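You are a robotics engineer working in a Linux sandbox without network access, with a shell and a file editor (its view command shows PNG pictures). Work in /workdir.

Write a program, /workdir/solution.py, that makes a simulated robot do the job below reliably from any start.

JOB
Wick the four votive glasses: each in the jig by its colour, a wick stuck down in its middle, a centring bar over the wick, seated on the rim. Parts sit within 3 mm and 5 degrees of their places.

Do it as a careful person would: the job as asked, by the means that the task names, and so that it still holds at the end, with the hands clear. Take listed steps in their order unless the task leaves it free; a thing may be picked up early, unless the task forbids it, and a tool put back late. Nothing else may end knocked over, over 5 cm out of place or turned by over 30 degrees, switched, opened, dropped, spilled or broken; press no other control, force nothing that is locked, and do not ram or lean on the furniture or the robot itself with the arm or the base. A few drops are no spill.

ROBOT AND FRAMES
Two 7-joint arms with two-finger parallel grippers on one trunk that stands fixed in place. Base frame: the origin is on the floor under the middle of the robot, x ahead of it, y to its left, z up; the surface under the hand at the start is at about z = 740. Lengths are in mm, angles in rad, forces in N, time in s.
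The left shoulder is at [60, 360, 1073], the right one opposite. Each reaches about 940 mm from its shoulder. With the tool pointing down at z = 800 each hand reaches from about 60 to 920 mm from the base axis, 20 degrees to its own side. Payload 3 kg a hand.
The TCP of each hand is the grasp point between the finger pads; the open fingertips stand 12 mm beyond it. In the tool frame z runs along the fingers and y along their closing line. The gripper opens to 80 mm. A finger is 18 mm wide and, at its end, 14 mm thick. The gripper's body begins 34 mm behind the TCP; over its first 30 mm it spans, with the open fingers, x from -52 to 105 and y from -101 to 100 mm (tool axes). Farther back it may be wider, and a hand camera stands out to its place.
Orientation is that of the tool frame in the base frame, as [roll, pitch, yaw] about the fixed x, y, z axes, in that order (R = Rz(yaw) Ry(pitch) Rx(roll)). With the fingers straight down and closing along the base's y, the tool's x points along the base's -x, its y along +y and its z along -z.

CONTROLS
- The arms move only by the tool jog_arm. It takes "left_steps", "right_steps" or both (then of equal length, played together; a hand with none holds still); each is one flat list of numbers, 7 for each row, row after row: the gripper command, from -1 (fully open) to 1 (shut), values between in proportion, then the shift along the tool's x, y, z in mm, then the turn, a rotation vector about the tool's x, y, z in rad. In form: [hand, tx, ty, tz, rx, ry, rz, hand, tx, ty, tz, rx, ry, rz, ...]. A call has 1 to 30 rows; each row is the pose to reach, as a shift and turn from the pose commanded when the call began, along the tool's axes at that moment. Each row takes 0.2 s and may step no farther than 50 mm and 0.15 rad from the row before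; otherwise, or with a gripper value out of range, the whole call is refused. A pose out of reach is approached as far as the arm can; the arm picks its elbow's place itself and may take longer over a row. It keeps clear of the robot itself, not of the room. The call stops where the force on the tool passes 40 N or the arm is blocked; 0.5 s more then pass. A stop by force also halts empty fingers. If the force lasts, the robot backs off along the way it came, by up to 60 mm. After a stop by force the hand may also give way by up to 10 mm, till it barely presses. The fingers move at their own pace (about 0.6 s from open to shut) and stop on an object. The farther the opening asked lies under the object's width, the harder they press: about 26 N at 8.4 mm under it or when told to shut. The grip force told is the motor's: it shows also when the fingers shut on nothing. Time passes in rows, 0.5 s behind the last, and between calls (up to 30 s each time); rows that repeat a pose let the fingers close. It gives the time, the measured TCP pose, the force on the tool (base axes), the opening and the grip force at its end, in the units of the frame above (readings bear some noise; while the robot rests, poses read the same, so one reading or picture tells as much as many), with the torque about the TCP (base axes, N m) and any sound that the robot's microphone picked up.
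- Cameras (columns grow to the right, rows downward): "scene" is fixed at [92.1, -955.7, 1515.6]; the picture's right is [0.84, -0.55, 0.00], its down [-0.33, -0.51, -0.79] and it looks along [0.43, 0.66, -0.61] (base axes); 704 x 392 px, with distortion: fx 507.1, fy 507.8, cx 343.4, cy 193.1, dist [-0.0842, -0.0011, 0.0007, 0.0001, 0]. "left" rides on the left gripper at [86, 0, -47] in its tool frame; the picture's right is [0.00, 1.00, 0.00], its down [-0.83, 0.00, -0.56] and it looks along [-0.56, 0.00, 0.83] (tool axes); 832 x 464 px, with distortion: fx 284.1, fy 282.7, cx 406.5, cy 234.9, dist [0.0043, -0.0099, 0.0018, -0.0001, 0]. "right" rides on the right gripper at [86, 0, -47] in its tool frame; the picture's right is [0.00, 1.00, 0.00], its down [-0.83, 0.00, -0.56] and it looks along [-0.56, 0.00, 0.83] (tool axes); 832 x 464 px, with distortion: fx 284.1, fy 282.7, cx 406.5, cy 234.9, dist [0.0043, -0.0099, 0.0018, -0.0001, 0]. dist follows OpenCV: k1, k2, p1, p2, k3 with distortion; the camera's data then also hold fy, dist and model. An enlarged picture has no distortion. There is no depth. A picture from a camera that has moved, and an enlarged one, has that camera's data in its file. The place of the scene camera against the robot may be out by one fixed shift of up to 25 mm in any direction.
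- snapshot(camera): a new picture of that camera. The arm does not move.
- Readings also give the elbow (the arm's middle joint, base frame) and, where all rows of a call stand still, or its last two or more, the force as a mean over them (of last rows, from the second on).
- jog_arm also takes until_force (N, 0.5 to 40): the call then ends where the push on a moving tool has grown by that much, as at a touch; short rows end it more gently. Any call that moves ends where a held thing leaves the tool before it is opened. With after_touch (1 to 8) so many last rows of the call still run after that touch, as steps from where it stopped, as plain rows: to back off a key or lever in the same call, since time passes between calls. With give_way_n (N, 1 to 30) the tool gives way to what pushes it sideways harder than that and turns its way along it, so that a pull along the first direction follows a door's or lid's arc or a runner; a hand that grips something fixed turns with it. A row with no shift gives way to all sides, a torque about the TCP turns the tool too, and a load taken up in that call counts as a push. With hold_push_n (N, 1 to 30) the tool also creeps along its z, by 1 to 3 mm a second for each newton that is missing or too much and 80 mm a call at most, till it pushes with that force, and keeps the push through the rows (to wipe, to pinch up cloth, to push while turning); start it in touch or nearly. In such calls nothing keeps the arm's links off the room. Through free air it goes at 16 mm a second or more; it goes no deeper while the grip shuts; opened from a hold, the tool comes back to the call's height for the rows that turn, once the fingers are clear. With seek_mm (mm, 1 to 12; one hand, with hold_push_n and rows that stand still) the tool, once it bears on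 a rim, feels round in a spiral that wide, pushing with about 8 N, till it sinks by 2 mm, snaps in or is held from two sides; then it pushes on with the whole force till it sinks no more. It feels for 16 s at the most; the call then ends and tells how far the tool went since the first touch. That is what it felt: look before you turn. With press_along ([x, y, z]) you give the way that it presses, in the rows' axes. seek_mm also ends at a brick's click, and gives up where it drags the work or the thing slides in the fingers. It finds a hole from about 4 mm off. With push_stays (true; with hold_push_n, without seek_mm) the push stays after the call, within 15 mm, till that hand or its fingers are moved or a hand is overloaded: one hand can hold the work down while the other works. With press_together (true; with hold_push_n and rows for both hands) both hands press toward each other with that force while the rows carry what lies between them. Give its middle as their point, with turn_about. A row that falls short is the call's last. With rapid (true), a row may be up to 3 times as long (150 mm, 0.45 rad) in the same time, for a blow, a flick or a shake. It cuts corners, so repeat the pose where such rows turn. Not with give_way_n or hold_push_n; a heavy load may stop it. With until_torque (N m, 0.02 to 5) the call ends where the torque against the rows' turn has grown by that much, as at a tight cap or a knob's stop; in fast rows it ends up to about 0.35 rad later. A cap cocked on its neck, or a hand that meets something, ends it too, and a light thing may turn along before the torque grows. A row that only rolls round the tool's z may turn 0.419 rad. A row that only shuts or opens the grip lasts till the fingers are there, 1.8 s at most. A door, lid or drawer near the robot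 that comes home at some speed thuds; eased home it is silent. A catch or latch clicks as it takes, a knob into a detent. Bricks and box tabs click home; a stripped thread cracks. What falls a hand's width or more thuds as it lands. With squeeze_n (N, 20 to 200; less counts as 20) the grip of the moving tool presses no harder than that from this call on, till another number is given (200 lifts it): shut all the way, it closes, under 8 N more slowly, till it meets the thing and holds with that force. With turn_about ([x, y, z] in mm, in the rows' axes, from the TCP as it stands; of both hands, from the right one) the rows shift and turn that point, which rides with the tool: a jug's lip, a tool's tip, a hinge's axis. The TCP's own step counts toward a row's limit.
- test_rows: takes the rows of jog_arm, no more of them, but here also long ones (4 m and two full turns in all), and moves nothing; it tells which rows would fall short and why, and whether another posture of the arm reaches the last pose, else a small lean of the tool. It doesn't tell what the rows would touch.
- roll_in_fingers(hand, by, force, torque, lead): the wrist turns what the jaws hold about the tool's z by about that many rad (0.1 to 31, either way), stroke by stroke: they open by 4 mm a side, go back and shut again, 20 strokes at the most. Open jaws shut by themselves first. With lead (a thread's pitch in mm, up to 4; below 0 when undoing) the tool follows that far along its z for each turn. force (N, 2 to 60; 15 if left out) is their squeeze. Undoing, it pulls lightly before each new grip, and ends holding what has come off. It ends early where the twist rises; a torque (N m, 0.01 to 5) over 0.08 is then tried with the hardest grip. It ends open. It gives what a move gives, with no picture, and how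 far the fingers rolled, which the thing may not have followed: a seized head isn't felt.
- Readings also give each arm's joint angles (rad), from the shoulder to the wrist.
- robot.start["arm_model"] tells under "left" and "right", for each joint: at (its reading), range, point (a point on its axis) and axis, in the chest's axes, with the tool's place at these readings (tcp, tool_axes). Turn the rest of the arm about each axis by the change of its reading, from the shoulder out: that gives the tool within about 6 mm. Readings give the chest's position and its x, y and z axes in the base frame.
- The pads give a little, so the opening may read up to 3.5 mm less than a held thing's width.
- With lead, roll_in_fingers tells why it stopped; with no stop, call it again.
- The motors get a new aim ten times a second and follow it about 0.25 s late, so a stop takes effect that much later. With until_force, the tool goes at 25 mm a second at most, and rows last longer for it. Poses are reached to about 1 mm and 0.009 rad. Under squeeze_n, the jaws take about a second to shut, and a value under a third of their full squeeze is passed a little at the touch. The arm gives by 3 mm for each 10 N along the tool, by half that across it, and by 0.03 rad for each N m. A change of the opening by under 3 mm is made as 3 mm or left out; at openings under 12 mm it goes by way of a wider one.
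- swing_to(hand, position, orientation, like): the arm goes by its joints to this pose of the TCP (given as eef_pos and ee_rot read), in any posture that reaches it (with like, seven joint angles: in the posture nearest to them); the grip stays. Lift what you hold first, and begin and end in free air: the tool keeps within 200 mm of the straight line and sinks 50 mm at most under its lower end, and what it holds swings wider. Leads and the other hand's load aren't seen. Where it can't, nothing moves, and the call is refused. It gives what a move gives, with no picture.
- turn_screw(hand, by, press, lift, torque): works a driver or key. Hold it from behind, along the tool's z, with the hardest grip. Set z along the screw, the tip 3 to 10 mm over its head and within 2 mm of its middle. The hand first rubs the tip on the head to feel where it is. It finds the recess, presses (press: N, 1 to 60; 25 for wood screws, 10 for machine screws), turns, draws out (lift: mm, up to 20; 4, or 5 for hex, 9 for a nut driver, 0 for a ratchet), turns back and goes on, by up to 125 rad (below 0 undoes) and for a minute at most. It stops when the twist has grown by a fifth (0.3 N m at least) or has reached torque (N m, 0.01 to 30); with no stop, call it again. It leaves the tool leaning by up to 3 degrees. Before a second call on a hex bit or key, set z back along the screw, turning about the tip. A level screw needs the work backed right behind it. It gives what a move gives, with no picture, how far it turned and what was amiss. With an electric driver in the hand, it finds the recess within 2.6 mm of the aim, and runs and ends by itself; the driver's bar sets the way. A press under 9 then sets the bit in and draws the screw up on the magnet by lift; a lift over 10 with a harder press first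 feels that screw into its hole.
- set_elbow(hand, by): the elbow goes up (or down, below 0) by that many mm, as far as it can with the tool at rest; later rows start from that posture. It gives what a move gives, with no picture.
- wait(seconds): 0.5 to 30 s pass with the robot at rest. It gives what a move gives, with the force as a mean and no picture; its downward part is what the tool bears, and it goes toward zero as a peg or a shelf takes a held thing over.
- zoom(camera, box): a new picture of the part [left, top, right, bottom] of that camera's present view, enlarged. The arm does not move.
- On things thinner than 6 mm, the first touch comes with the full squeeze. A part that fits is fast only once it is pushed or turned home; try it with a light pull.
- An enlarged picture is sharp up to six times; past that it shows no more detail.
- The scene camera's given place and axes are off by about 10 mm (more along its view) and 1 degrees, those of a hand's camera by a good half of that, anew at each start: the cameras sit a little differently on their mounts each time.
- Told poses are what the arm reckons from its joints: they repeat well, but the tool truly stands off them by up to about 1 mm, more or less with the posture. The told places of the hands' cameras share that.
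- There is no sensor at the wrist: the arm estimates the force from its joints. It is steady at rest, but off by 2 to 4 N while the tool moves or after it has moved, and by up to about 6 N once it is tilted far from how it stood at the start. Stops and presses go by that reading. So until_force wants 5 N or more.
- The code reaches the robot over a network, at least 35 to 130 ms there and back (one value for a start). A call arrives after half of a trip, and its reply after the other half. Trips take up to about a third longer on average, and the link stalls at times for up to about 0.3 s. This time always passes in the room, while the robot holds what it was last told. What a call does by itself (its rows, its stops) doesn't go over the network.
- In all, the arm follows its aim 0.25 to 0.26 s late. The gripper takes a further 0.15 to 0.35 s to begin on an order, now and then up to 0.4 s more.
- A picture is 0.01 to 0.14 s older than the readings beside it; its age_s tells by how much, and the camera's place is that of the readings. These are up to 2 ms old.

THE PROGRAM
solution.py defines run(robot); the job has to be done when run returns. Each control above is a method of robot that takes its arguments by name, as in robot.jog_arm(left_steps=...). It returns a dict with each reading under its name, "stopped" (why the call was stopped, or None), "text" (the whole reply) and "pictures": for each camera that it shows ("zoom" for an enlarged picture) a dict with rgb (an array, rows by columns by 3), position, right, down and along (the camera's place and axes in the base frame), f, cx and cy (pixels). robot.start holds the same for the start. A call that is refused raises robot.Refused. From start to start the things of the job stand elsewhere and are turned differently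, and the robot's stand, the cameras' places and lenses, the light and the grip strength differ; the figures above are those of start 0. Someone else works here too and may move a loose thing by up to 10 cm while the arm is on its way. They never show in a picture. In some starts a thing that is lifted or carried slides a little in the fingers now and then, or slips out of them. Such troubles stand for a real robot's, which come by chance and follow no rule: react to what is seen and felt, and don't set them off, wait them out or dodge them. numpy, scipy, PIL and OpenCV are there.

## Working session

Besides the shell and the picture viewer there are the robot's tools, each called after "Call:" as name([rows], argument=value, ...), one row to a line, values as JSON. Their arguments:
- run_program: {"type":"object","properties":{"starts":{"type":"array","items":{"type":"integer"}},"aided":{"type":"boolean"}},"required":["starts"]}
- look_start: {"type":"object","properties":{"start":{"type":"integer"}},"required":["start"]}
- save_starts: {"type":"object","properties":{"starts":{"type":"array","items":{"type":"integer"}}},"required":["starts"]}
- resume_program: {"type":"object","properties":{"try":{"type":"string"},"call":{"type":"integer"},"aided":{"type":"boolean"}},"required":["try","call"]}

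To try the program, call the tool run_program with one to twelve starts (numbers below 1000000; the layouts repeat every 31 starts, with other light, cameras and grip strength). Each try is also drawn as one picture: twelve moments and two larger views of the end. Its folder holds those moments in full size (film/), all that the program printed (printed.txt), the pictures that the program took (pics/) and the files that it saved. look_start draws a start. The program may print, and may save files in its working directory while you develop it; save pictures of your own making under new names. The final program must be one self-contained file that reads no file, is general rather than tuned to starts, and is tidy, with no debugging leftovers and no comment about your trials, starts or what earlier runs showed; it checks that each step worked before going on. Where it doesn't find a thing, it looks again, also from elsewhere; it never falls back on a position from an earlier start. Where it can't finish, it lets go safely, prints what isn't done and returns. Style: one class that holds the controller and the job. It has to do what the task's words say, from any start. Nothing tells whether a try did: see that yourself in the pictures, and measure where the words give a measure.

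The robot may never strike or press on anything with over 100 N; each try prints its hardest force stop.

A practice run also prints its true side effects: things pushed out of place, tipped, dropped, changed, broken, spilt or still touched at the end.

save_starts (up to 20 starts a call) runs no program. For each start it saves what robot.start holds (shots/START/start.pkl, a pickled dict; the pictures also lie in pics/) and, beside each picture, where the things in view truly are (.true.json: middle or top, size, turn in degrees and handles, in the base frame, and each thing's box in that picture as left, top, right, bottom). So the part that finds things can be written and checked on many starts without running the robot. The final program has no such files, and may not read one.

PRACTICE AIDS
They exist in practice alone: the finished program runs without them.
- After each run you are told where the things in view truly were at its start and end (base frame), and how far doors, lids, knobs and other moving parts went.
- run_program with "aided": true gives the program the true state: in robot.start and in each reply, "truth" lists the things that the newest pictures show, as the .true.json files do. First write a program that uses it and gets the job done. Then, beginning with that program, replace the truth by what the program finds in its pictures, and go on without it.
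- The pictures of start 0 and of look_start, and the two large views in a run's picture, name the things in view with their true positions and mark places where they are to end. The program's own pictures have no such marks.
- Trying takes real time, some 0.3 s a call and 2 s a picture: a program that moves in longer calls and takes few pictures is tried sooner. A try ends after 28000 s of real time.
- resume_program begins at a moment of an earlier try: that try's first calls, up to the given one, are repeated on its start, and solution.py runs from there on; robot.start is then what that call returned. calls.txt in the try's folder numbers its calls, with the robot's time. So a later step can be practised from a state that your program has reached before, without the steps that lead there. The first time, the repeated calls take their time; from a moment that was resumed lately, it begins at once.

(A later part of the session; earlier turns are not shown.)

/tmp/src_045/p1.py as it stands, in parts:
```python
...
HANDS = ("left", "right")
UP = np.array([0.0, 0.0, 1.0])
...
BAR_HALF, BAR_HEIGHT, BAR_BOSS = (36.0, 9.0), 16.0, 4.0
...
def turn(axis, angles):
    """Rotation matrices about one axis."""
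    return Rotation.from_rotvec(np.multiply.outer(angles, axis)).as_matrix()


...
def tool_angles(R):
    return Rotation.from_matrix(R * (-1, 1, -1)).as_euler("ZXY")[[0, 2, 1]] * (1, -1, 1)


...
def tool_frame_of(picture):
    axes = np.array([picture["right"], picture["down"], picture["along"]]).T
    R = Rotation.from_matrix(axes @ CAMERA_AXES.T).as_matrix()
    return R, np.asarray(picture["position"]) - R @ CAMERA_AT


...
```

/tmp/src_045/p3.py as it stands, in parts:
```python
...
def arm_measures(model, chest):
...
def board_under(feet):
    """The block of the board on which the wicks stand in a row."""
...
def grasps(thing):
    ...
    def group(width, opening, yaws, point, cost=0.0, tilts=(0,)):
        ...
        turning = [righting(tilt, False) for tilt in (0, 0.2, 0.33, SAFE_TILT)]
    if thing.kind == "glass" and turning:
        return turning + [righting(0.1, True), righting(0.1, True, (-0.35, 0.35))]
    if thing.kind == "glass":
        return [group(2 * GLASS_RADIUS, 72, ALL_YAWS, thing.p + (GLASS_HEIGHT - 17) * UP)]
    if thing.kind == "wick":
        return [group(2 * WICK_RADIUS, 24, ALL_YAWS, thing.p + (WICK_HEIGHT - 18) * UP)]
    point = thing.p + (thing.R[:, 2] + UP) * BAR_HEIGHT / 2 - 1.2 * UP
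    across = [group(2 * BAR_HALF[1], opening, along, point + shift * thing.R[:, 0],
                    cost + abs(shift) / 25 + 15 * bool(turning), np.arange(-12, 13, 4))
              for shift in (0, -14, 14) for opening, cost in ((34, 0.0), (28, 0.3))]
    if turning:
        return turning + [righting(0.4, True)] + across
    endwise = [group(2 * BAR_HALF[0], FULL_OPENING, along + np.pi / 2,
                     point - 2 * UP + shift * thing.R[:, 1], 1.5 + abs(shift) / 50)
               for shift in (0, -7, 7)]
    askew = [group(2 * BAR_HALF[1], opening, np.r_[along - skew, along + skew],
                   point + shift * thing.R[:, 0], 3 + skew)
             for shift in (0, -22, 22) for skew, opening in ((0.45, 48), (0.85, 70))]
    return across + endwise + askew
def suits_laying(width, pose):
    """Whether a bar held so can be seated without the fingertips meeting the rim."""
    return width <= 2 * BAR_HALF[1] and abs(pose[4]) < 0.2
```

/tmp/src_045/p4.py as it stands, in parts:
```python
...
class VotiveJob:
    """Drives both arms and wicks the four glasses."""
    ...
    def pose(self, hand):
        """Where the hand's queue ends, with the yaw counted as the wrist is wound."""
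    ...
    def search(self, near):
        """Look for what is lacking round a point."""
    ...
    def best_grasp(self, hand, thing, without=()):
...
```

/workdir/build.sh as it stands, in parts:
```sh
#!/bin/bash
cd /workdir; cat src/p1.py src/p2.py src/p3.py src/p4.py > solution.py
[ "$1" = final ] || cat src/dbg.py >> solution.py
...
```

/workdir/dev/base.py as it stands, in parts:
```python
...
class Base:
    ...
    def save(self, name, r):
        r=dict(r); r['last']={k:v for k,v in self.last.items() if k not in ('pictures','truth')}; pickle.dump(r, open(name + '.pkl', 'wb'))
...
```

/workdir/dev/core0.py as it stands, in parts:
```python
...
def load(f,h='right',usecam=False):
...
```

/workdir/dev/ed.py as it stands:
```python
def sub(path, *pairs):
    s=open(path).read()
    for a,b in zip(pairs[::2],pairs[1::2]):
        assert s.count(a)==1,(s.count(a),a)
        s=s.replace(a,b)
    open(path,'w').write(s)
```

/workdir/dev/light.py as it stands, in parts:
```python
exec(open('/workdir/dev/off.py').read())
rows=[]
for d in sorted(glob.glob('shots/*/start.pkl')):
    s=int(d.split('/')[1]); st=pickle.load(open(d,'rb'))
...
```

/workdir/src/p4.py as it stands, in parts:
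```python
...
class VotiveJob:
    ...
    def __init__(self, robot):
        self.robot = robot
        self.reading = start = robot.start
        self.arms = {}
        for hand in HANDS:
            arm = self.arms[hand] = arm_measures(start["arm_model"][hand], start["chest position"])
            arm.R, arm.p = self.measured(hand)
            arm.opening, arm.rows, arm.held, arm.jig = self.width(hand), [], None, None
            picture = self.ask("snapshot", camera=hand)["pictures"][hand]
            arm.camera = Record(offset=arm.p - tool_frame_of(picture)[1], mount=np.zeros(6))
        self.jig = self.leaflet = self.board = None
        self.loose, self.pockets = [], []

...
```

View /tmp/m608a.png

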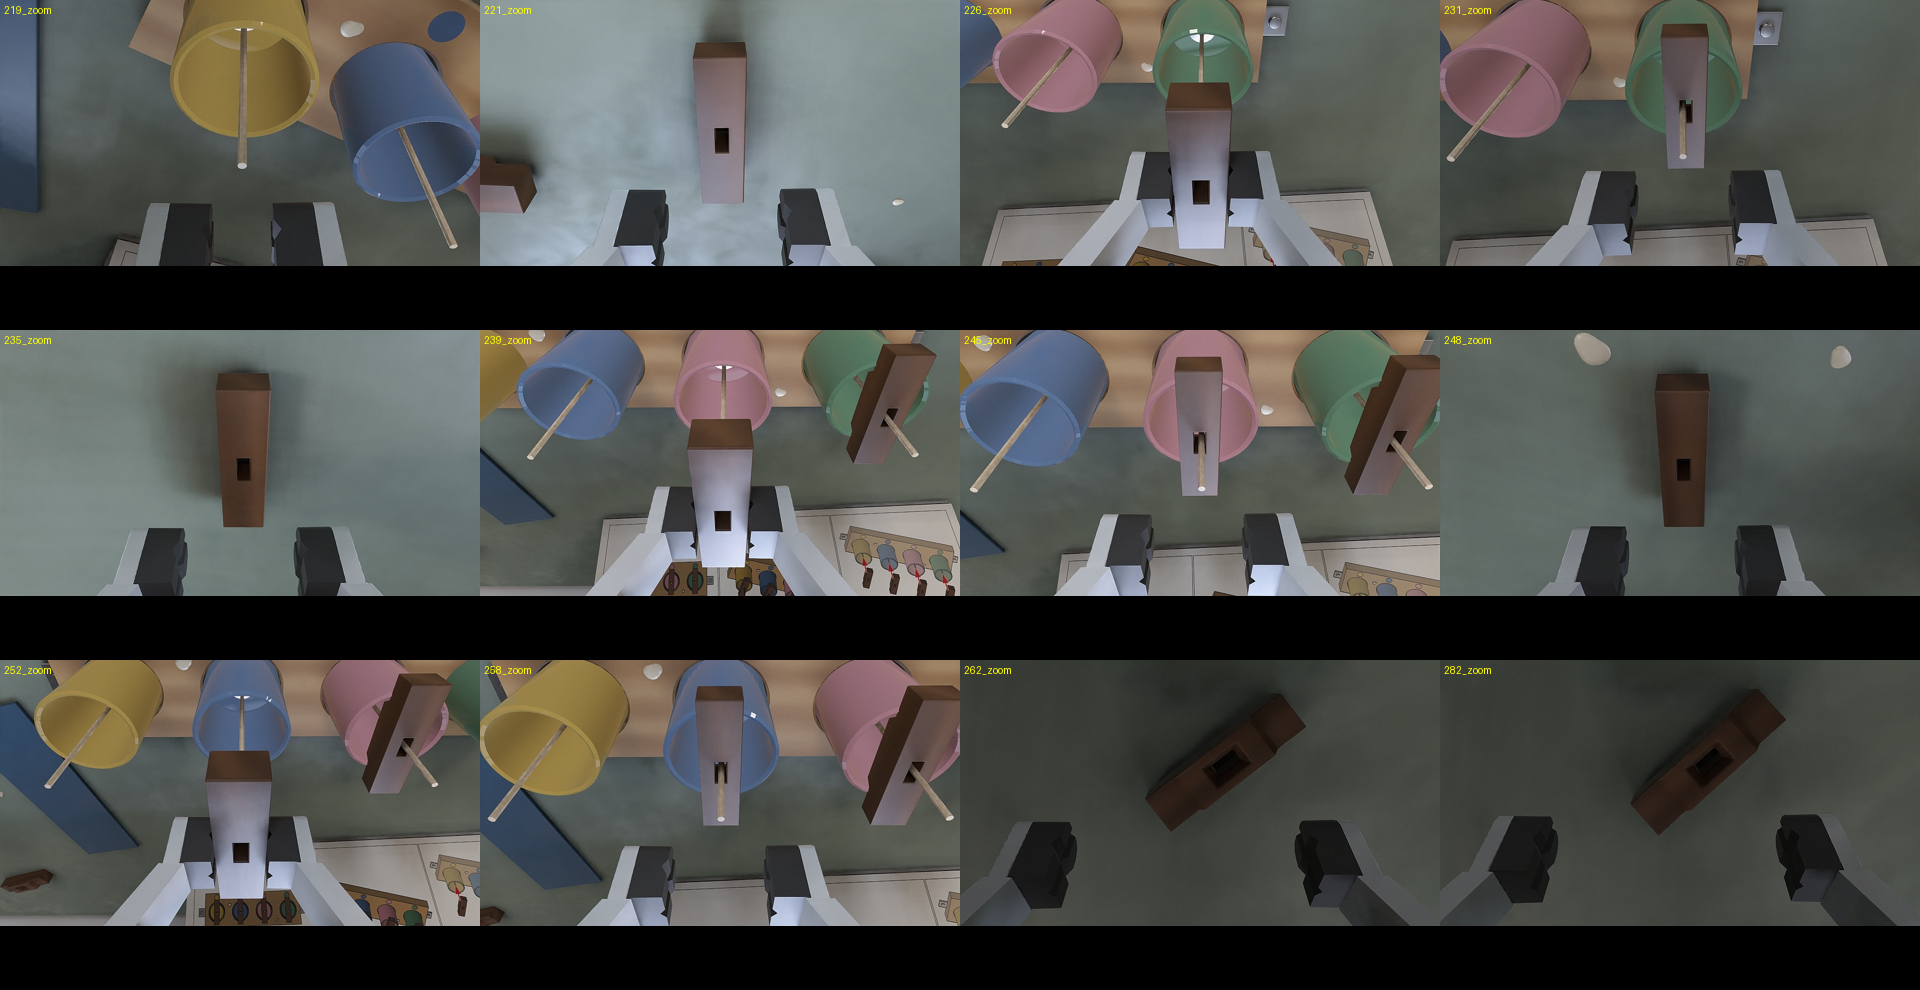

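View /tmp/m608b.png

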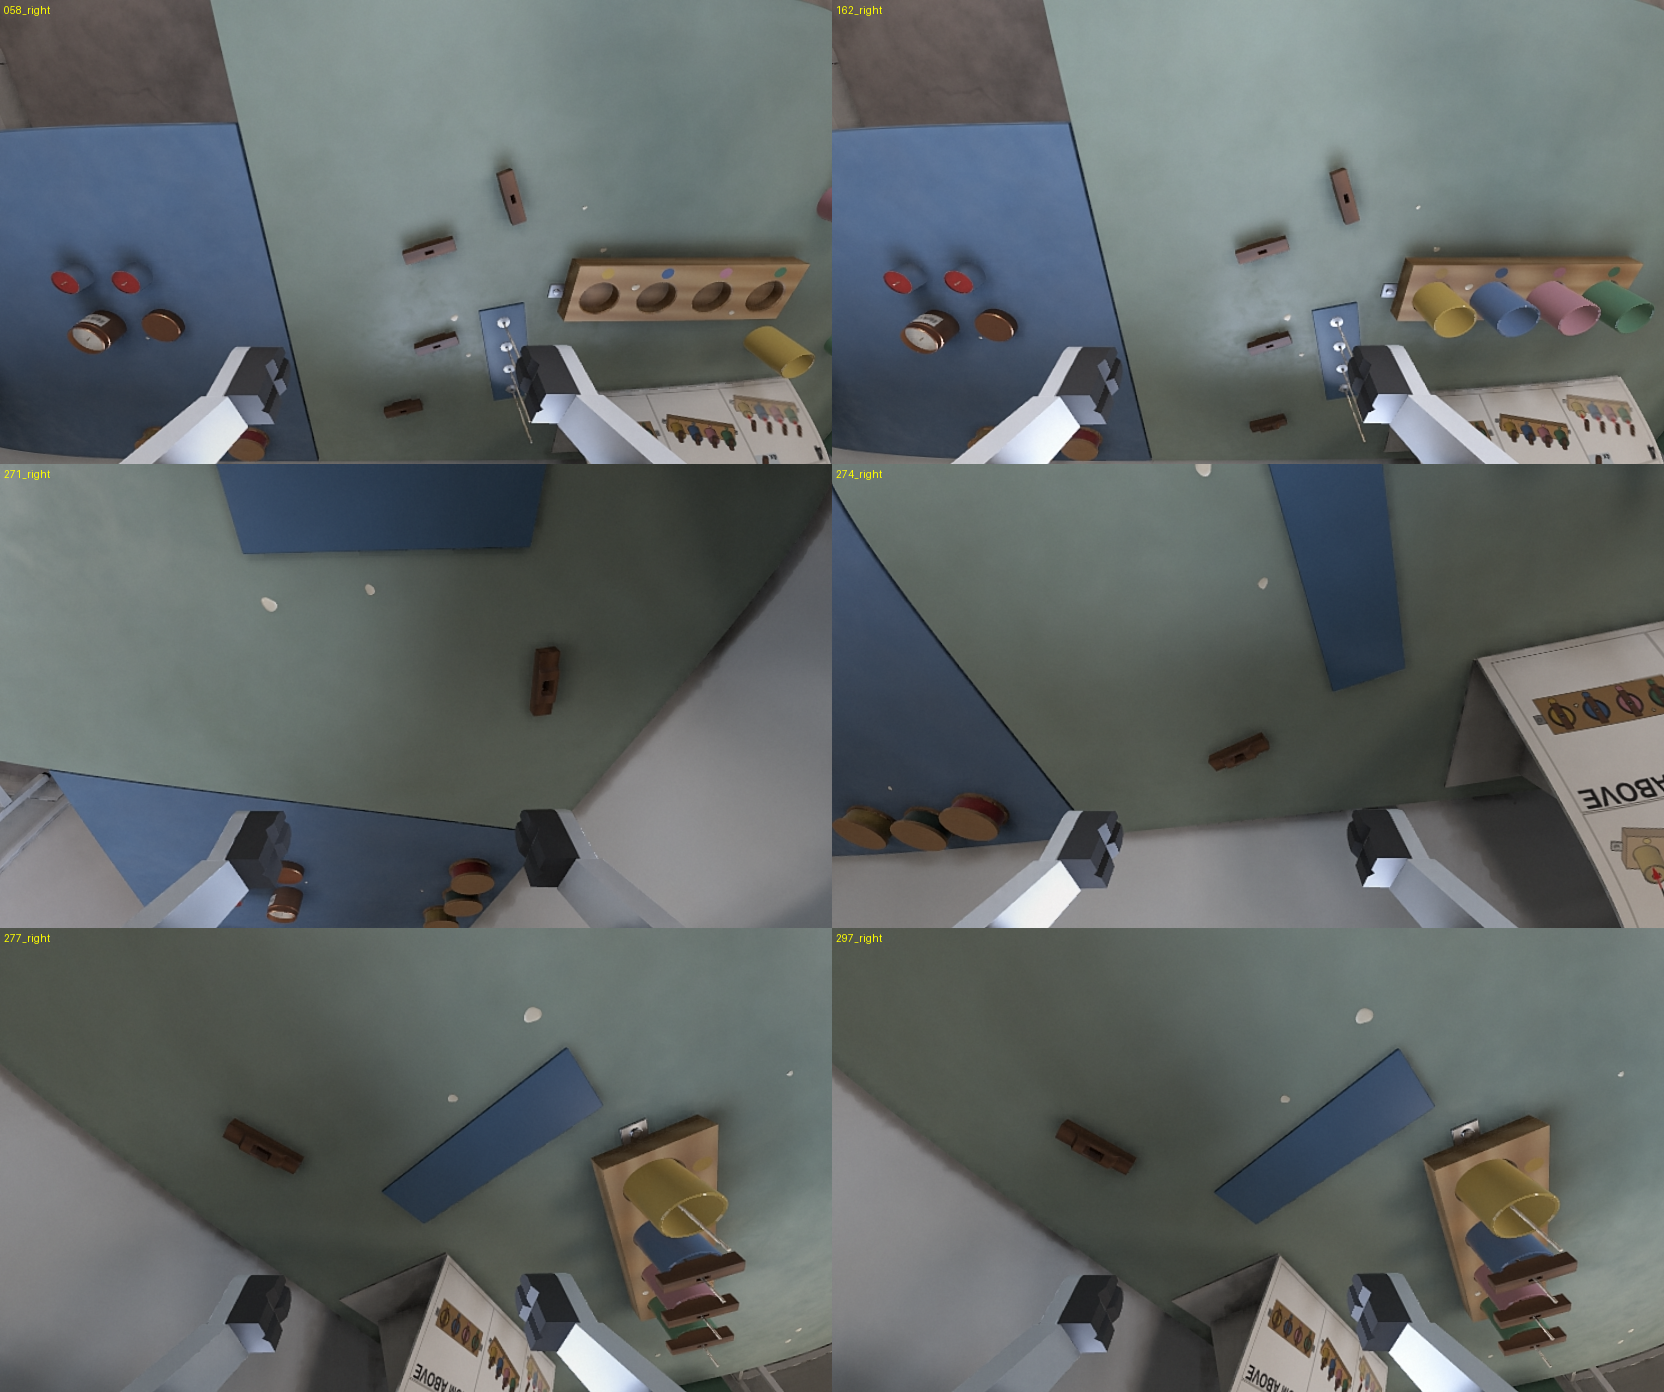

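```bash
cd /workdir && python3 - <<'E'
from PIL import Image, ImageDraw
import json, numpy as np, solution as S
names='143_zoom 149_zoom 156_right 160_right'.split()
W,H=832,464
im=Image.new('RGB',(W*2,H*2))
np.set_printoptions(precision=2,suppress=True)
for i,n in enumerate(names):
    a=Image.open(f'runs/045_start608/pics/{n}.png').convert('RGB'); a.thumbnail((W,H)); ImageDraw.Draw(a).text((4,4),n,fill='yellow'); im.paste(a,(i%2*W,i//2*H))
for n in names+['262_zoom','282_zoom']:
    j=json.load(open(f'runs/045_start608/pics/{n}.json'))
    try:
        R,p=S.tool_frame_of(j); print(n,p,np.degrees(S.tool_angles(R)))
    except Exception as e: print(n,j)
im.save('/tmp/m608c.png')
E
python3 -c "print(608%31)"; for d in runs/*_start*; do s=${d##*start}; [ $((s%31)) = 19 ] && echo $d $(cat $d/printed.txt | head -3 | cut -c1-100| tr '\n' ' '); done; cat dev/off.py
```

```text
143_zoom [620.76 -27.   850.98] [-50.01  -0.01   0.14]
149_zoom [ 879.06 -567.96  799.87] [-70.47  14.86  12.06]
156_right [ 450.19 -261.06 1090.17] [ 0.16  0.11 -0.01]
160_right [ 619.5  -540.31 1034.94] [-0.17 -8.63  0.11]
262_zoom [ 921.   -483.66  795.72] [163.4  -32.76   0.05]
282_zoom [ 922.7  -482.16  794.78] [159.45 -34.98   0.03]
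19
runs/018_start19
runs/025_start422 Trying again: dropped pink. Trying again: dropped yellow. Trying again: dropped blue.
runs/026_start422 Trying again: dropped pink. Trying again: dropped yellow. Trying again: dropped blue.
runs/033_start453 Trying again: dropped wick 1. Trying again: dropped wick 2. Trying again: dropped wick 3.
runs/034_start453 Trying again: dropped wick 1. Trying again: dropped wick 2. Trying again: dropped wick 3.
runs/036_start484 Trying again: a glass slipped out of the fingers. Not done: yellow wick stuck down, blue wick stuck down, pink wick stuck down, green wick stuck down.
runs/045_start608 Trying again: the right arm did not get there (stopped in row 5 (right hand): the force on the tool Trying again: the right hand cannot get at a bar. Trying again: no bar was found within reach.
import sys,os,glob,pickle,json,time
os.chdir('/workdir')
for k in '1234': exec(open(f'src/p{k}.py').read())
np.set_printoptions(precision=2,suppress=True,linewidth=200)
class Run:
    def __init__(s,name,start='*'):
        s.dir=glob.glob(f'runs/{int(name):03d}_start{start}')[0]
        s.d=pickle.load(open(s.dir+'/dbg.pkl','rb'))
        files=sorted([f for f in glob.glob(s.dir+'/pics/*.png') if not os.path.basename(f).startswith('000')],key=lambda f:int(os.path.basename(f).split('_')[0]))
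        files=files[len(files)-len(s.d['views']):]
        s.v={v['n']:dict(v,file=f) for v,f in zip(s.d['views'],files)}
    def view(s,n):
        m=s.v[n]; pic=dict(m['pic'],rgb=cv2.imread(m['file'])[...,::-1].copy())
        cam=Record(offset=m['offset'],mount=s.d['mounts'][m['hand']].copy(),table=s.d['tables'][m['hand']])
        v=make_view(pic,cam,m['opening']); v.rgb=pic['rgb']; v.truth=m['truth']; v.hand=m['hand']
        v.held=m['held'][m['hand']] and Record(**m['held'][m['hand']]); v.file=m['file']
        return v
def draw(v,items,img=None):
    img=v.rgb[...,::-1].copy() if img is None else img
    for k,(shape,R,p) in enumerate(items):
        px,_=image_outline(v,outline_in(v,shape,R,p),R,p)
        for q in px: cv2.circle(img,(int(q[0]*16),int(q[1]*16)),14,[(0,0,255),(255,0,0),(0,255,0),(0,255,255)][k%4],-1,cv2.LINE_AA,4)
    return img
```

View /tmp/m608c.png

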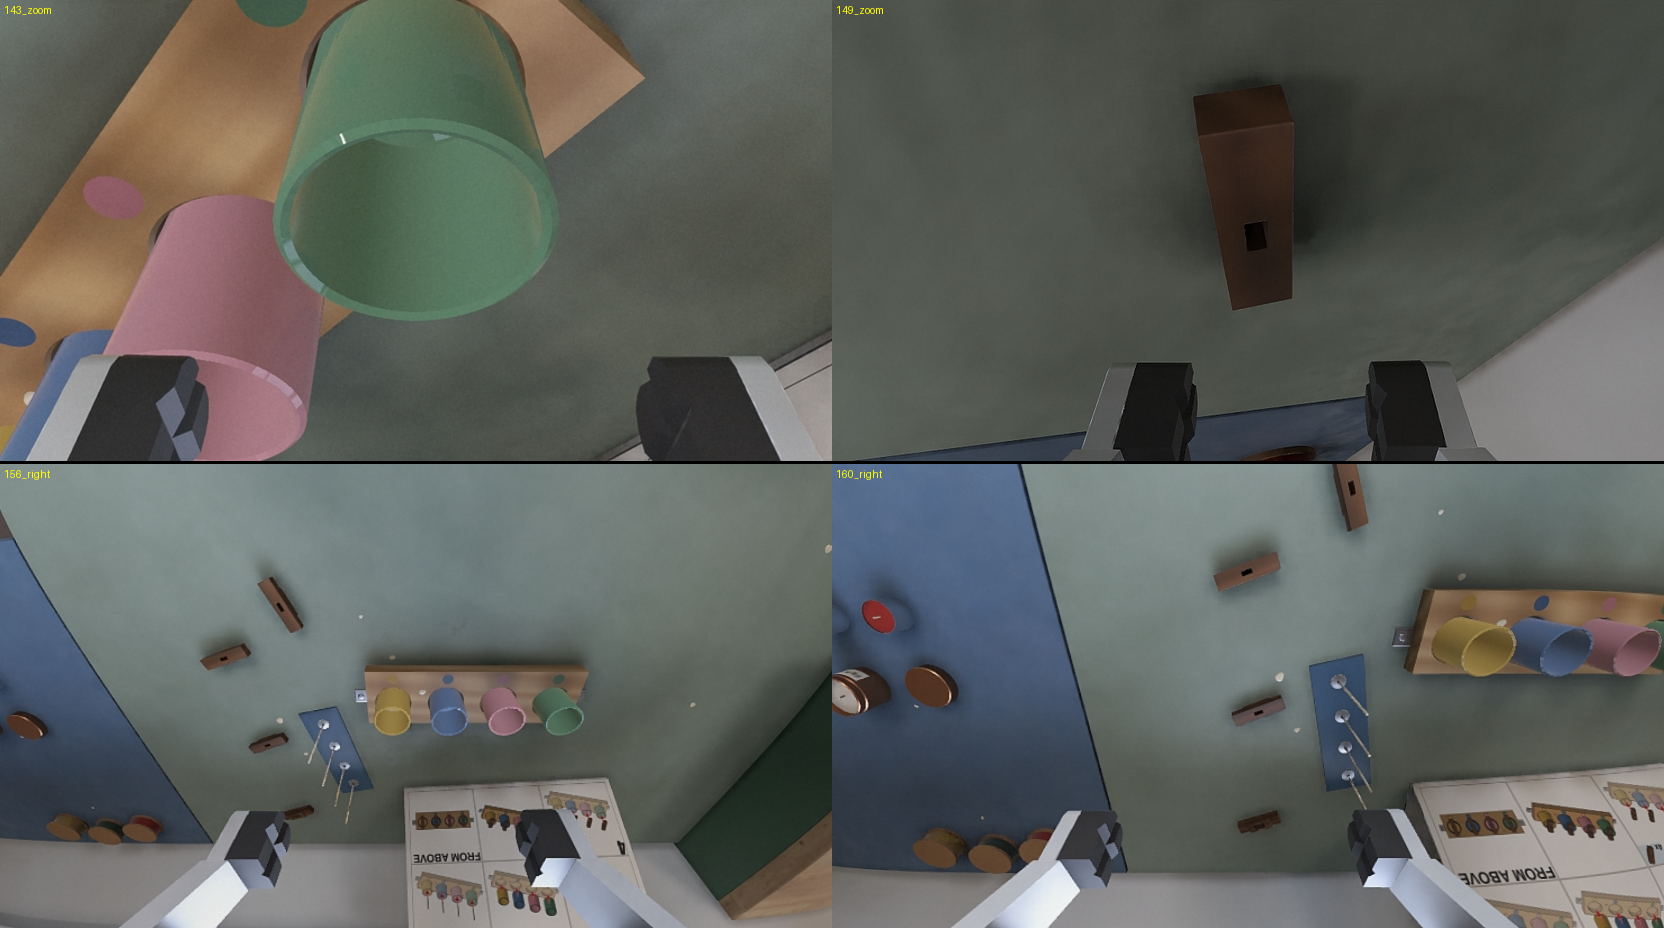

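```bash
cd /workdir && cat > dev/t_slant.py <<'E'
import glob,re,numpy as np,sys
np.set_printoptions(precision=2,suppress=True,linewidth=200)
for f in sorted(glob.glob(sys.argv[1] if len(sys.argv)>1 else 'runs/0[1-4]*_start*/log.txt')):
    L=open(f).read().split('\n'); d=f.split('/')[1]; s=int(d.split('start')[1])
    for i,l in enumerate(L):
        m=re.search(r'picked \[([^\]]*)\].* w (\S+)',l)
        if m:
            p=np.array(m.group(1).split(),float); w=float(m.group(2))
            if len(p)==6 and (10<w<25 or w>60) and (abs(p[5])>0.03 or abs(p[4])>0.2):
                J=[x for x in L[max(i-3,0):i] if '  jog' in x][-1]
                print(d,'L%d'%(s%31),p,w,re.search(r'\[[^\[]*\] F \[[^\]]*\]',J).group(0))
E
python3 dev/t_slant.py; grep -l "passed its limit" runs/0[2-4]*/log.txt
```

```text
012_start20 L20 [ 823.88 -621.96  758.36    1.05    0.     -0.14] 17.7 [823.9, -622.1, 758.5] F [0.9, 0.0, 2.2]
017_start6 L6 [ 866.77 -596.64  756.39   -0.38    0.35    0.  ] 71.3 [866.8, -596.5, 756.6] F [1.5, -1.8, 0.8]
018_start12 L12 [ 896.76 -533.23  757.48    0.23    0.48   -0.  ] 17.6 [896.9, -533.5, 757.5] F [1.4, -0.1, -0.3]
018_start14 L14 [ 843.34 -613.87  761.66    1.44   -0.     -0.21] 17.4 [843.4, -614.1, 762.9] F [-1.4, -0.9, 5.9]
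018_start15 L15 [ 891.43 -575.81  756.27   -0.02    0.44    0.  ] 71.4 [891.4, -575.9, 756.2] F [-1.0, -0.4, 0.0]
018_start19 L19 [ 880.81 -566.57  762.55   -1.24    0.22    0.21] 17.5 [880.6, -566.9, 763.5] F [1.9, -1.1, 1.7]
018_start6 L6 [ 867.21 -596.07  756.18   -0.41    0.39   -0.  ] 71.8 [866.9, -596.3, 756.1] F [0.4, -0.4, 0.5]
018_start7 L7 [ 896.9  -570.89  757.23   -0.28    0.48    0.  ] 17.8 [897.0, -570.9, 757.0] F [-1.5, 0.2, -0.1]
019_start24 L24 [ 808.46 -780.76  756.69    2.39   -0.57   -0.  ] 71.2 [808.4, -780.7, 757.0] F [0.7, 1.6, 0.2]
019_start24 L24 [ 847.48 -568.05  758.38    0.99    0.     -0.14] 17.6 [847.5, -567.8, 758.2] F [1.1, -0.6, 0.5]
019_start318 L8 [ 858.1  -506.42  758.68    1.36    0.     -0.14] 17.5 [858.2, -506.3, 758.8] F [0.7, 2.9, -0.8]
019_start319 L9 [ 869.88 -511.43  762.75    0.11    0.35    0.21] 17.8 [870.2, -511.5, 763.5] F [-0.4, -0.5, 4.4]
019_start336 L26 [ 843.83 -748.    756.59    2.46   -0.65    0.  ] 71.2 [844.1, -747.9, 756.9] F [0.1, -1.0, 1.4]
019_start339 L29 [ 859.31 -484.21  758.73   -1.35    0.      0.14] 17.8 [859.2, -484.1, 758.9] F [-0.8, -0.4, -0.2]
020_start401 L29 [ 859.81 -482.89  758.78   -1.34    0.      0.14] 17.6 [860.2, -482.7, 759.0] F [1.1, -0.1, 3.7]
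020_start409 L6 [ 868.82 -597.26  756.58   -0.37    0.39    0.  ] 71.2 [868.8, -597.5, 756.9] F [0.9, 0.0, 0.3]
020_start410 L7 [ 895.77 -571.01  757.48   -0.28    0.48   -0.  ] 17.6 [895.9, -571.1, 757.5] F [1.6, 1.4, 1.0]
020_start411 L8 [ 856.95 -508.32  758.78    1.35   -0.     -0.14] 17.4 [857.1, -508.4, 759.0] F [0.2, -1.0, 0.8]
021_start412 L9 [ 871.43 -511.36  762.85    0.1     0.35    0.21] 17.7 [871.4, -511.6, 763.7] F [-0.4, 0.7, 2.0]
021_start415 L12 [ 896.42 -532.22  757.48    0.25    0.48    0.  ] 17.6 [896.5, -532.5, 757.5] F [1.2, 0.1, -0.5]
021_start418 L15 [ 886.3  -574.8   756.22   -0.02    0.44    0.  ] 71.1 [886.3, -574.9, 756.1] F [-0.4, -1.8, -0.7]
021_start421 L18 [ 821.27 -701.42  757.88   -0.5     0.31    0.  ] 17.8 [821.3, -701.2, 758.1] F [0.7, -1.0, 0.1]
030_start440 L6 [ 868.97 -597.95  756.33   -0.36    0.39   -0.  ] 71.5 [869.1, -598.1, 756.4] F [-1.9, 0.4, -1.1]
030_start441 L7 [ 897.3  -571.19  757.78   -0.28    0.48    0.  ] 17.8 [897.1, -571.2, 758.1] F [-1.0, 1.9, 2.4]
030_start442 L8 [ 856.83 -507.07  758.58    1.37    0.     -0.14] 17.6 [856.8, -506.9, 758.6] F [0.5, 2.2, -0.4]
030_start443 L9 [ 871.71 -512.06  762.15    0.11    0.35    0.21] 17.7 [871.8, -512.0, 762.3] F [-0.9, 0.5, 5.1]
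030_start446 L12 [ 897.26 -533.48  757.68    0.23    0.48   -0.  ] 17.6 [897.2, -533.4, 757.9] F [0.1, 1.5, 0.2]
031_start502 L6 [ 868.66 -598.9   756.33   -0.36    0.39   -0.  ] 71.2 [868.7, -599.2, 756.4] F [-0.7, -1.1, 2.3]
031_start503 L7 [ 896.79 -570.56  757.48   -0.27    0.48   -0.  ] 17.7 [896.8, -570.5, 757.5] F [1.5, 1.0, -0.2]
031_start504 L8 [ 857.89 -507.13  758.83    1.36   -0.     -0.14] 17.6 [857.9, -507.2, 759.1] F [0.9, 0.3, 3.4]
031_start505 L9 [ 870.49 -512.85  762.55    0.11    0.35    0.21] 17.6 [870.6, -513.0, 763.1] F [-0.1, 0.6, 3.0]
031_start510 L14 [ 843.76 -613.06  761.71    1.45    0.     -0.21] 17.4 [843.9, -613.1, 763.0] F [-3.5, -0.4, 3.6]
031_start511 L15 [ 888.23 -574.62  756.17   -0.03    0.44    0.  ] 71.5 [888.3, -574.7, 756.0] F [-1.1, 2.3, 1.5]
033_start453 L19 [ 879.33 -568.1   762.53   -1.23    0.26    0.21] 17.7 [879.4, -568.0, 763.3] F [0.1, -0.2, 3.3]
033_start457 L23 [ 549.44 -278.09  759.63   -1.27   -0.17    0.14] 17.7 [549.4, -277.9, 759.7] F [1.4, -0.7, 0.8]
033_start508 L12 [ 895.65 -533.59  757.63    0.23    0.48   -0.  ] 17.8 [895.6, -533.9, 757.8] F [2.1, 1.3, -1.2]
034_start451 L17 [ 657.33 -507.37  757.54   -0.45   -0.04    0.07] 17.7 [657.4, -507.4, 757.3] F [-1.0, 0.7, -2.5]
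034_start453 L19 [ 878.59 -567.04  762.13   -1.23    0.26    0.21] 17.7 [878.5, -566.7, 762.5] F [-0.8, -0.3, 2.0]
034_start456 L22 [461.52 -84.54 755.99   1.57   0.35   0.  ] 71.4 [461.4, -84.6, 755.8] F [-1.3, -1.8, 0.0]
034_start456 L22 [ 640.39 -378.38  757.41    0.68    0.22   -0.  ] 17.7 [640.3, -378.1, 757.1] F [-1.1, 0.7, 0.9]
034_start457 L23 [ 709.63 -411.41  757.76    1.21    0.22   -0.  ] 17.4 [709.4, -411.2, 757.8] F [0.7, -1.7, 1.6]
034_start457 L23 [ 690.4  -424.48  756.43    1.43    0.39    0.  ] 71.0 [690.3, -424.3, 756.6] F [0.3, -0.2, 0.6]
034_start457 L23 [ 512.84 -407.75  756.14    1.58    0.48   -0.  ] 71.3 [512.6, -407.7, 755.9] F [0.3, -0.8, 0.6]
034_start458 L24 [ 809.17 -781.84  756.54    2.38   -0.57   -0.  ] 71.1 [809.1, -782.1, 756.7] F [1.0, 0.4, 0.3]
036_start471 L6 [ 868.03 -597.12  756.38   -0.37    0.39    0.  ] 71.2 [868.1, -597.0, 756.5] F [-0.6, 0.9, 0.5]
036_start472 L7 [ 897.7  -570.38  756.84   -0.27    0.48    0.  ] 17.6 [897.2, -570.3, 756.6] F [-1.9, -0.1, 1.9]
036_start473 L8 [ 858.08 -506.64  758.43    1.36   -0.     -0.14] 17.7 [858.3, -506.6, 758.3] F [-0.1, -0.7, 2.0]
036_start474 L9 [ 869.92 -512.46  762.45    0.11    0.35    0.21] 17.3 [869.9, -512.8, 762.9] F [-0.7, 0.1, 1.0]
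036_start479 L14 [ 844.47 -612.56  761.36    1.45    0.     -0.21] 17.7 [844.6, -612.4, 762.3] F [-0.2, -0.8, 1.8]
036_start480 L15 [ 886.01 -574.98  756.42   -0.03    0.44    0.  ] 71.0 [885.9, -575.2, 756.5] F [-1.1, 0.1, 0.2]
036_start480 L15 [ 499.88 -563.21  757.69    0.78   -0.39   -0.  ] 17.6 [499.9, -563.3, 757.8] F [-2.6, 1.1, -0.3]
036_start484 L19 [ 880.67 -565.64  762.33   -1.23    0.26    0.21] 17.7 [880.9, -565.4, 762.9] F [1.1, -1.0, 2.0]
036_start484 L19 [ 462.4  -314.67  761.06   -0.02   -0.      0.21] 18.0 [462.3, -314.7, 761.7] F [0.5, 0.9, 3.3]
037_start485 L20 [ 824.94 -621.38  758.73    1.06   -0.     -0.14] 17.8 [825.0, -621.4, 758.9] F [-0.6, -0.6, 1.7]
037_start485 L20 [ 750.74 -529.49  757.71   -1.7    -0.22   -0.  ] 17.8 [750.8, -529.5, 757.7] F [-2.0, -2.0, 1.4]
037_start487 L22 [ 563.47 -390.16  755.88    1.35    0.39    0.  ] 71.3 [563.4, -390.0, 755.5] F [-0.6, 0.8, -1.6]
037_start487 L22 [ 501.33 -405.83  756.24    1.57   -0.65   -0.  ] 71.3 [501.2, -405.9, 756.2] F [0.3, 0.4, 1.8]
037_start487 L22 [ 480.52 -262.28  756.29    1.57    0.48   -0.  ] 71.3 [480.4, -262.3, 756.2] F [-1.0, 0.5, -0.5]
037_start488 L23 [ 767.   -201.    759.      0.38   -0.26   -0.  ] 17.7 [767.0, -201.0, 759.0] F [14.2, -3.7, -0.4]
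037_start489 L24 [ 847.98 -568.43  759.03    0.98   -0.     -0.14] 17.7 [848.1, -568.2, 759.5] F [0.0, -0.8, 1.3]
037_start489 L24 [ 809.47 -779.8   756.19   -0.75    0.48   -0.  ] 71.4 [809.5, -779.6, 756.0] F [0.9, -0.8, -0.1]
037_start490 L25 [ 679.31 -387.67  762.27    1.74   -0.44    0.  ] 15.4 [679.2, -387.6, 762.4] F [0.3, 0.5, -0.8]
037_start490 L25 [ 482.42 -289.45  756.44    1.57   -0.65   -0.  ] 71.3 [482.6, -289.6, 756.6] F [-0.4, 0.2, -0.5]
044_start1021 L29 [ 858.88 -483.91  758.68   -1.34   -0.      0.14] 17.6 [859.0, -483.6, 758.8] F [-0.2, -1.4, -1.0]
044_start1029 L6 [ 869.32 -598.18  756.33   -0.36    0.39    0.  ] 71.2 [869.5, -598.1, 756.4] F [2.9, -0.5, 2.9]
044_start1030 L7 [ 895.57 -569.78  757.33   -0.26    0.48    0.  ] 17.8 [895.7, -569.6, 757.2] F [-2.0, 1.2, -1.7]
044_start1037 L14 [ 844.95 -613.65  761.41    1.45    0.     -0.21] 17.6 [844.8, -613.8, 762.4] F [0.1, 0.5, 2.7]
044_start1072 L18 [ 819.82 -702.23  757.53   -0.49    0.31    0.  ] 17.8 [819.8, -702.4, 757.4] F [0.0, 0.7, -0.5]
044_start1100 L15 [ 885.36 -574.97  756.37   -0.02    0.44    0.  ] 71.3 [885.4, -574.9, 756.4] F [-2.2, 0.6, 0.4]
044_start1100 L15 [ 499.15 -562.76  757.54    0.78   -0.39   -0.  ] 17.8 [499.0, -562.5, 757.5] F [1.4, 0.4, -1.3]
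```

```bash
cd /workdir && grep -n -A14 "> pick right bar\[ 8" runs/036_start484/log.txt | cut -c1-230 | head -40
```

```text
166:[136 216.9s r283] > pick right bar[ 882.11 -566.48  740.  ]
167-[137 219.9s r285]   jog left 7  [515.7, 154.2, 948.3] F [0.5, -0.8, 0.0] w 65.8 0.1 q [ 0.86  0.04 -0.44  2.37  0.03  0.74 -0.07]
168-[138 222.6s r287]   jog left 7  [389.8, 370.7, 1061.1] F [0.4, 1.4, 0.6] w 65.8 0.1 q [ 0.49 -0.78 -0.49  2.72 -0.37  1.16  0.29]
169-[139 225.6s r289]   jog right 8  [705.4, -542.9, 892.2] F [0.0, -0.5, -1.3] w 34.5 0.0 q [-0.67  0.55  0.4   1.9  -0.32  0.54  0.73]
170-[140 228.5s r291]   jog right 8  [880.9, -565.4, 799.4] F [0.6, -0.8, -0.7] w 34.5 0.0 q [-0.29  1.27  0.12  0.83 -0.31  0.75  1.19]
171-[141 228.5s r293]  fit as_seen bar x [-0.02  0.37  0.01] p [ 882.08 -566.11  740.  ] tilt 0.0 yaw -70.4 sup 0.87 ERR [-0.92 -0.11  0.  ] truetilt 0 dyaw -0.4
172-[142 231.1s r295]   jog right 5  [880.9, -565.4, 762.9] F [1.1, -1.0, 2.0] w 17.7 29.4 q [-0.28  1.37  0.11  0.74 -0.3   0.73  1.18]
173-[142 231.1s r295] picked [ 880.67 -565.64  762.33   -1.23    0.26    0.21] held [ 4.81 -0.   22.07] w 17.7
174-[142 231.1s r295] > set_aside right
175-[143 233.6s r299]   jog right 8  [789.0, -548.1, 794.1] F [0.5, -1.3, -0.3] w 17.7 29.1 q [-0.64  0.96  0.43  1.53 -0.45  0.45  0.43]
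176-[144 235.7s r303]   jog right 8  [677.8, -514.4, 795.3] F [1.8, -1.3, -1.3] w 17.7 28.8 q [-1.07  0.91  0.8   1.89 -0.6   0.59 -0.56]
177-[145 237.9s r307]   jog right 8  [581.8, -452.0, 816.6] F [1.0, -0.9, -0.6] w 17.7 28.6 q [-1.31  0.89  1.07  2.14 -0.75  0.85 -1.37]
178-[146 239.8s r311]   jog right 7  [509.6, -375.0, 794.8] F [1.0, -1.3, -1.5] w 17.7 28.3 q [-1.3   0.92  1.14  2.31 -0.95  0.96 -1.93]
179-[147 241.8s r314]   jog right 7  [464.0, -312.7, 786.7] F [0.4, -1.0, -1.5] w 17.7 29.2 q [-1.22  0.94  1.19  2.42 -1.1   1.04 -2.3 ]
180-[148 243.5s r317]   jog right 6 {'until_force': 7.0} [463.6, -313.2, 769.6] F [0.9, -0.5, 0.2] w 17.7 29.0 q [-1.18  0.96  1.13  2.4  -1.14  1.01 -2.29]
```

```bash
cd /workdir && nproc; grep -H "END" runs/*/log.txt | awk '{for(i=1;i<=NF;i++) if($i=="real" && $(i+1)>2000) print $1,$2,$(i-1),$(i+1)}'; cat > dev/t_far.py <<'E'
exec(open('/workdir/dev/off.py').read())
import re
st=pickle.load(open(glob.glob('shots/*/start.pkl')[0],'rb'))
seen={}
for f in sorted(glob.glob('runs/0[34]*_start*/log.txt')):
    d=f.split('/')[1]; s=int(d.split('start')[1])
    if not os.path.exists(f.replace('log.txt','dbg.pkl')) or seen.get(s%31,0)>=3: continue
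    D=pickle.load(open(f.replace('log.txt','dbg.pkl'),'rb'))
    l=[x for x in open(f) if '] found ' in x]
    if not l or not D['jig']: continue
    seen[s%31]=seen.get(s%31,0)+1
    J=VotiveJob.__new__(VotiveJob); J.arms={h:arm_measures(st['arm_model'][h],st['chest position']) for h in HANDS}
    J.jig=Record(R=D['jig'][0],p=D['jig'][1]); J.leaflet=Record(R=D['leaflet'][0],p=D['leaflet'][1]); J.pockets=[]; J.loose=[]
    txt=open(f).read()
    fits=[(np.array(a.split(),float),float(b)) for a,b,c in re.findall(r'fit (?:as_seen|sight) bar x \[[^\]]*\] p \[([^\]]*)\] tilt 0.0 yaw (\S+) sup (\S+)',txt) if float(c)>.7]
    for k,p in re.findall(r'(bar|wick)\[([^\]]*)\]',l[0]):
        p=np.array(p.split(),float); R=np.eye(3)
        if k=='bar':
            m=[(q,y) for q,y in fits if np.linalg.norm(q-p)<8]
            if not m: continue
            p=m[0][0]; R=turn(UP,np.radians(m[0][1]))
        J.loose.append(Record(kind=k,colour=None,p=p,R=R))
    J.board=board_under([t.p for t in J.loose if t.kind=='wick'])
    for b in J.loose:
        if b.kind=='bar':
            g0=J.best_grasp('right',b,J.loose); g=J.best_grasp('right',b)
            if not g0 or abs(g0.pose[5])>.03 or not suits_laying(g0.width,g0.pose):
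                print('L%02d'%(s%31),d,b.p[:2],*[x and f'| w{x.width:.0f} o{x.opening:.0f} {x.pose[2:]} c{x.cost:.1f}' for x in (g0,g)])
E
python3 dev/t_far.py | sort > /tmp/far_old.txt; cat /tmp/far_old.txt
```

```text
2
runs/012_start1/log.txt:[183 335s] 8 5817
runs/012_start20/log.txt:[251 440s] 11 7601
runs/012_start26/log.txt:[195 342s] 10 7862
runs/012_start6/log.txt:[181 325s] 8 5502
runs/017_start26/log.txt:[155 278.2s 9 3810
runs/017_start6/log.txt:[198 337.0s 10 5783
runs/021_start415/log.txt:[245 391.8s 6 3027
runs/031_start500/log.txt:[224 351.4s 12 9803
runs/031_start501/log.txt:[235 368.2s 12 7757
runs/031_start502/log.txt:[227 377.3s 12 10600
runs/031_start503/log.txt:[231 377.1s 12 10539
runs/031_start504/log.txt:[247 410.7s 12 11171
runs/031_start505/log.txt:[241 387.6s 12 10502
runs/031_start506/log.txt:[219 344.4s 12 9086
runs/031_start507/log.txt:[249 390.3s 12 10707
runs/031_start509/log.txt:[237 375.3s 12 10822
runs/031_start510/log.txt:[222 349.5s 12 9909
runs/031_start511/log.txt:[255 415.3s 12 11077
L06 030_start440 [ 869.57 -598.07] | w72 o80 [756.27  -0.36   0.39   0.  ] c2.8 | w72 o80 [756.27  -0.36   0.39   0.  ] c2.8
L06 031_start502 [ 869.69 -599.01] | w72 o80 [756.27  -0.36   0.39   0.  ] c2.8 | w72 o80 [756.27  -0.36   0.39   0.  ] c2.8
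L06 036_start471 [ 869.1 -597.8] | w72 o80 [756.27  -0.37   0.39   0.  ] c2.8 | w72 o80 [756.27  -0.37   0.39   0.  ] c2.8
L07 030_start441 [ 898.83 -571.55] | w18 o34 [757.46  -0.28   0.48   0.  ] c2.0 | w18 o34 [757.46  -0.28   0.48   0.  ] c2.0
L07 031_start503 [ 898.11 -571.  ] | w18 o34 [757.46  -0.27   0.48   0.  ] c1.9 | w18 o34 [757.46  -0.27   0.48   0.  ] c1.9
L08 030_start442 [ 857.38 -507.34] | w18 o34 [758.55   1.36   0.    -0.14] c1.3 | w18 o34 [758.55   1.36   0.    -0.14] c1.3
L08 031_start504 [ 858.4  -507.17] | w18 o34 [758.55   1.36   0.    -0.14] c1.3 | w18 o34 [758.55   1.36   0.    -0.14] c1.3
L08 036_start473 [ 858.37 -506.79] | w18 o34 [758.55   1.36   0.    -0.14] c1.3 | w18 o34 [758.55   1.36   0.    -0.14] c1.3
L09 030_start443 [ 886.39 -508.93] | w18 o34 [757.62   0.11   0.35   0.  ] c1.2 | w18 o34 [762.01   0.11   0.35   0.21] c3.5
L09 031_start505 [ 885.16 -509.54] | w18 o34 [757.62   0.11   0.35   0.  ] c1.1 | w18 o34 [762.01   0.11   0.35   0.21] c3.5
L09 036_start474 [ 884.72 -508.98] | w18 o34 [757.62   0.11   0.35   0.  ] c1.1 | w18 o34 [762.01   0.11   0.35   0.21] c3.4
L12 030_start446 [ 898.68 -533.24] | w18 o34 [757.46   0.23   0.48   0.  ] c1.9 | w18 o34 [757.46   0.23   0.48   0.  ] c1.9
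L12 033_start508 [ 897.04 -532.96] | w18 o34 [757.46   0.23   0.48   0.  ] c1.8 | w18 o34 [757.46   0.23   0.48   0.  ] c1.8
L14 031_start510 [ 844.81 -613.16] | w18 o34 [760.42   1.45   0.    -0.21] c1.9 | w18 o34 [760.42   1.45   0.    -0.21] c1.9
L14 036_start479 [ 845.52 -612.86] | w18 o34 [760.42   1.45   0.    -0.21] c1.9 | w18 o34 [760.42   1.45   0.    -0.21] c1.9
L14 044_start1037 [ 846.28 -613.63] | w18 o34 [760.42   1.45   0.    -0.21] c1.9 | w18 o34 [760.42   1.45   0.    -0.21] c1.9
L15 031_start511 [ 896.43 -574.79] | w72 o80 [756.33  -0.03   0.44   0.  ] c3.3 | w72 o80 [756.33  -0.03   0.44   0.  ] c3.3
L15 036_start480 [ 894.38 -574.99] | w72 o80 [756.33  -0.03   0.44   0.  ] c3.2 | w72 o80 [756.33  -0.03   0.44   0.  ] c3.2
L15 044_start1100 [ 893.59 -575.2 ] | w72 o80 [756.33  -0.02   0.44   0.  ] c3.2 | w72 o80 [756.33  -0.02   0.44   0.  ] c3.2
L19 033_start453 [ 880.91 -568.45] | w18 o34 [761.76  -1.23   0.26   0.21] c2.9 | w18 o34 [761.76  -1.23   0.26   0.21] c2.9
L19 034_start453 [ 880.33 -567.63] | w18 o34 [761.76  -1.23   0.26   0.21] c2.8 | w18 o34 [761.76  -1.23   0.26   0.21] c2.8
L19 036_start484 [ 882.08 -566.11] | w18 o34 [761.76  -1.23   0.26   0.21] c2.9 | w18 o34 [761.76  -1.23   0.26   0.21] c2.9
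L20 037_start485 [ 825.35 -621.63] | w18 o34 [758.55   1.06   0.    -0.14] c1.2 | w18 o34 [758.55   1.06   0.    -0.14] c1.2
L24 034_start458 [ 815.46 -787.53] | w72 o80 [756.38  -0.76   0.48   0.  ] c3.7 | w72 o80 [756.38  -0.76   0.48   0.  ] c3.7
L24 037_start489 [ 815.58 -785.71] | w72 o80 [756.38  -0.75   0.48   0.  ] c3.6 | w72 o80 [756.38   2.39  -0.57   0.  ] c4.0
L24 037_start489 [ 848.3  -568.95] | w18 o34 [758.55   0.98   0.    -0.14] c1.5 | w18 o34 [758.55   0.98   0.    -0.14] c1.5
L29 044_start1021 [ 859.28 -484.09] | w18 o34 [758.55  -1.34   0.     0.14] c1.4 | w18 o34 [758.55  -1.34   0.     0.14] c1.4
```

```bash
cd /workdir && python3 - <<'E'
import sys; sys.path.insert(0,'dev')
from ed import sub
sub('src/p3.py','''    across = [group(2 * BAR_HALF[1], opening, along, point + shift * thing.R[:, 0],
                    cost + abs(shift) / 25 + 15 * bool(turning), np.arange(-12, 13, 4))
              for shift in (0, -14, 14) for opening, cost in ((34, 0.0), (28, 0.3))]
''','''
    # A steeply tilted hand has to stay high and catches only a bar's upper edge.
    across = [group(2 * BAR_HALF[1], opening, along, point + shift * thing.R[:, 0],
                    cost + risk + abs(shift) / 25 + 15 * bool(turning), tilts)
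              for tilts, risk in (((-8, -4, 0, 4, 8), 0), ((-12, 12), 4))
              for shift in (0, -14, 14) for opening, cost in ((34, 0.0), (28, 0.3))]
''')
E
python3 dev/t_far.py | sort > /tmp/far_new.txt; diff /tmp/far_old.txt /tmp/far_new.txt | grep '^>'
```

```text
> L09 030_start443 [ 886.39 -508.93] | w18 o34 [757.62   0.11   0.35   0.  ] c1.2 | w18 o34 [760.35   0.11   0.44   0.14] c4.1
> L09 031_start505 [ 885.16 -509.54] | w18 o34 [757.62   0.11   0.35   0.  ] c1.1 | w18 o48 [757.75  -0.34   0.17   0.  ] c4.4
> L09 036_start474 [ 884.72 -508.98] | w18 o34 [757.62   0.11   0.35   0.  ] c1.1 | w18 o48 [757.77  -0.34   0.13   0.  ] c4.5
> L14 031_start510 [ 844.81 -613.16] | w72 o80 [755.9   -0.12   0.26   0.  ] c2.3 | w72 o80 [755.9   -0.12   0.26   0.  ] c2.3
> L14 036_start479 [ 845.52 -612.86] | w72 o80 [755.9   -0.12   0.26   0.  ] c2.3 | w72 o80 [755.9   -0.12   0.26   0.  ] c2.3
> L14 044_start1037 [ 846.28 -613.63] | w72 o80 [755.9   -0.12   0.26   0.  ] c2.3 | w72 o80 [755.9   -0.12   0.26   0.  ] c2.3
> L19 033_start453 [ 880.91 -568.45] | w18 o34 [760.35   1.91  -0.44  -0.14] c3.0 | w18 o34 [760.35   1.91  -0.44  -0.14] c3.0
> L19 034_start453 [ 880.33 -567.63] | w18 o34 [760.28   1.91  -0.39  -0.14] c2.9 | w18 o34 [760.28   1.91  -0.39  -0.14] c2.9
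> L19 036_start484 [ 882.08 -566.11] | w18 o34 [760.35   1.91  -0.44  -0.14] c3.0 | w18 o34 [760.35   1.91  -0.44  -0.14] c3.0
```

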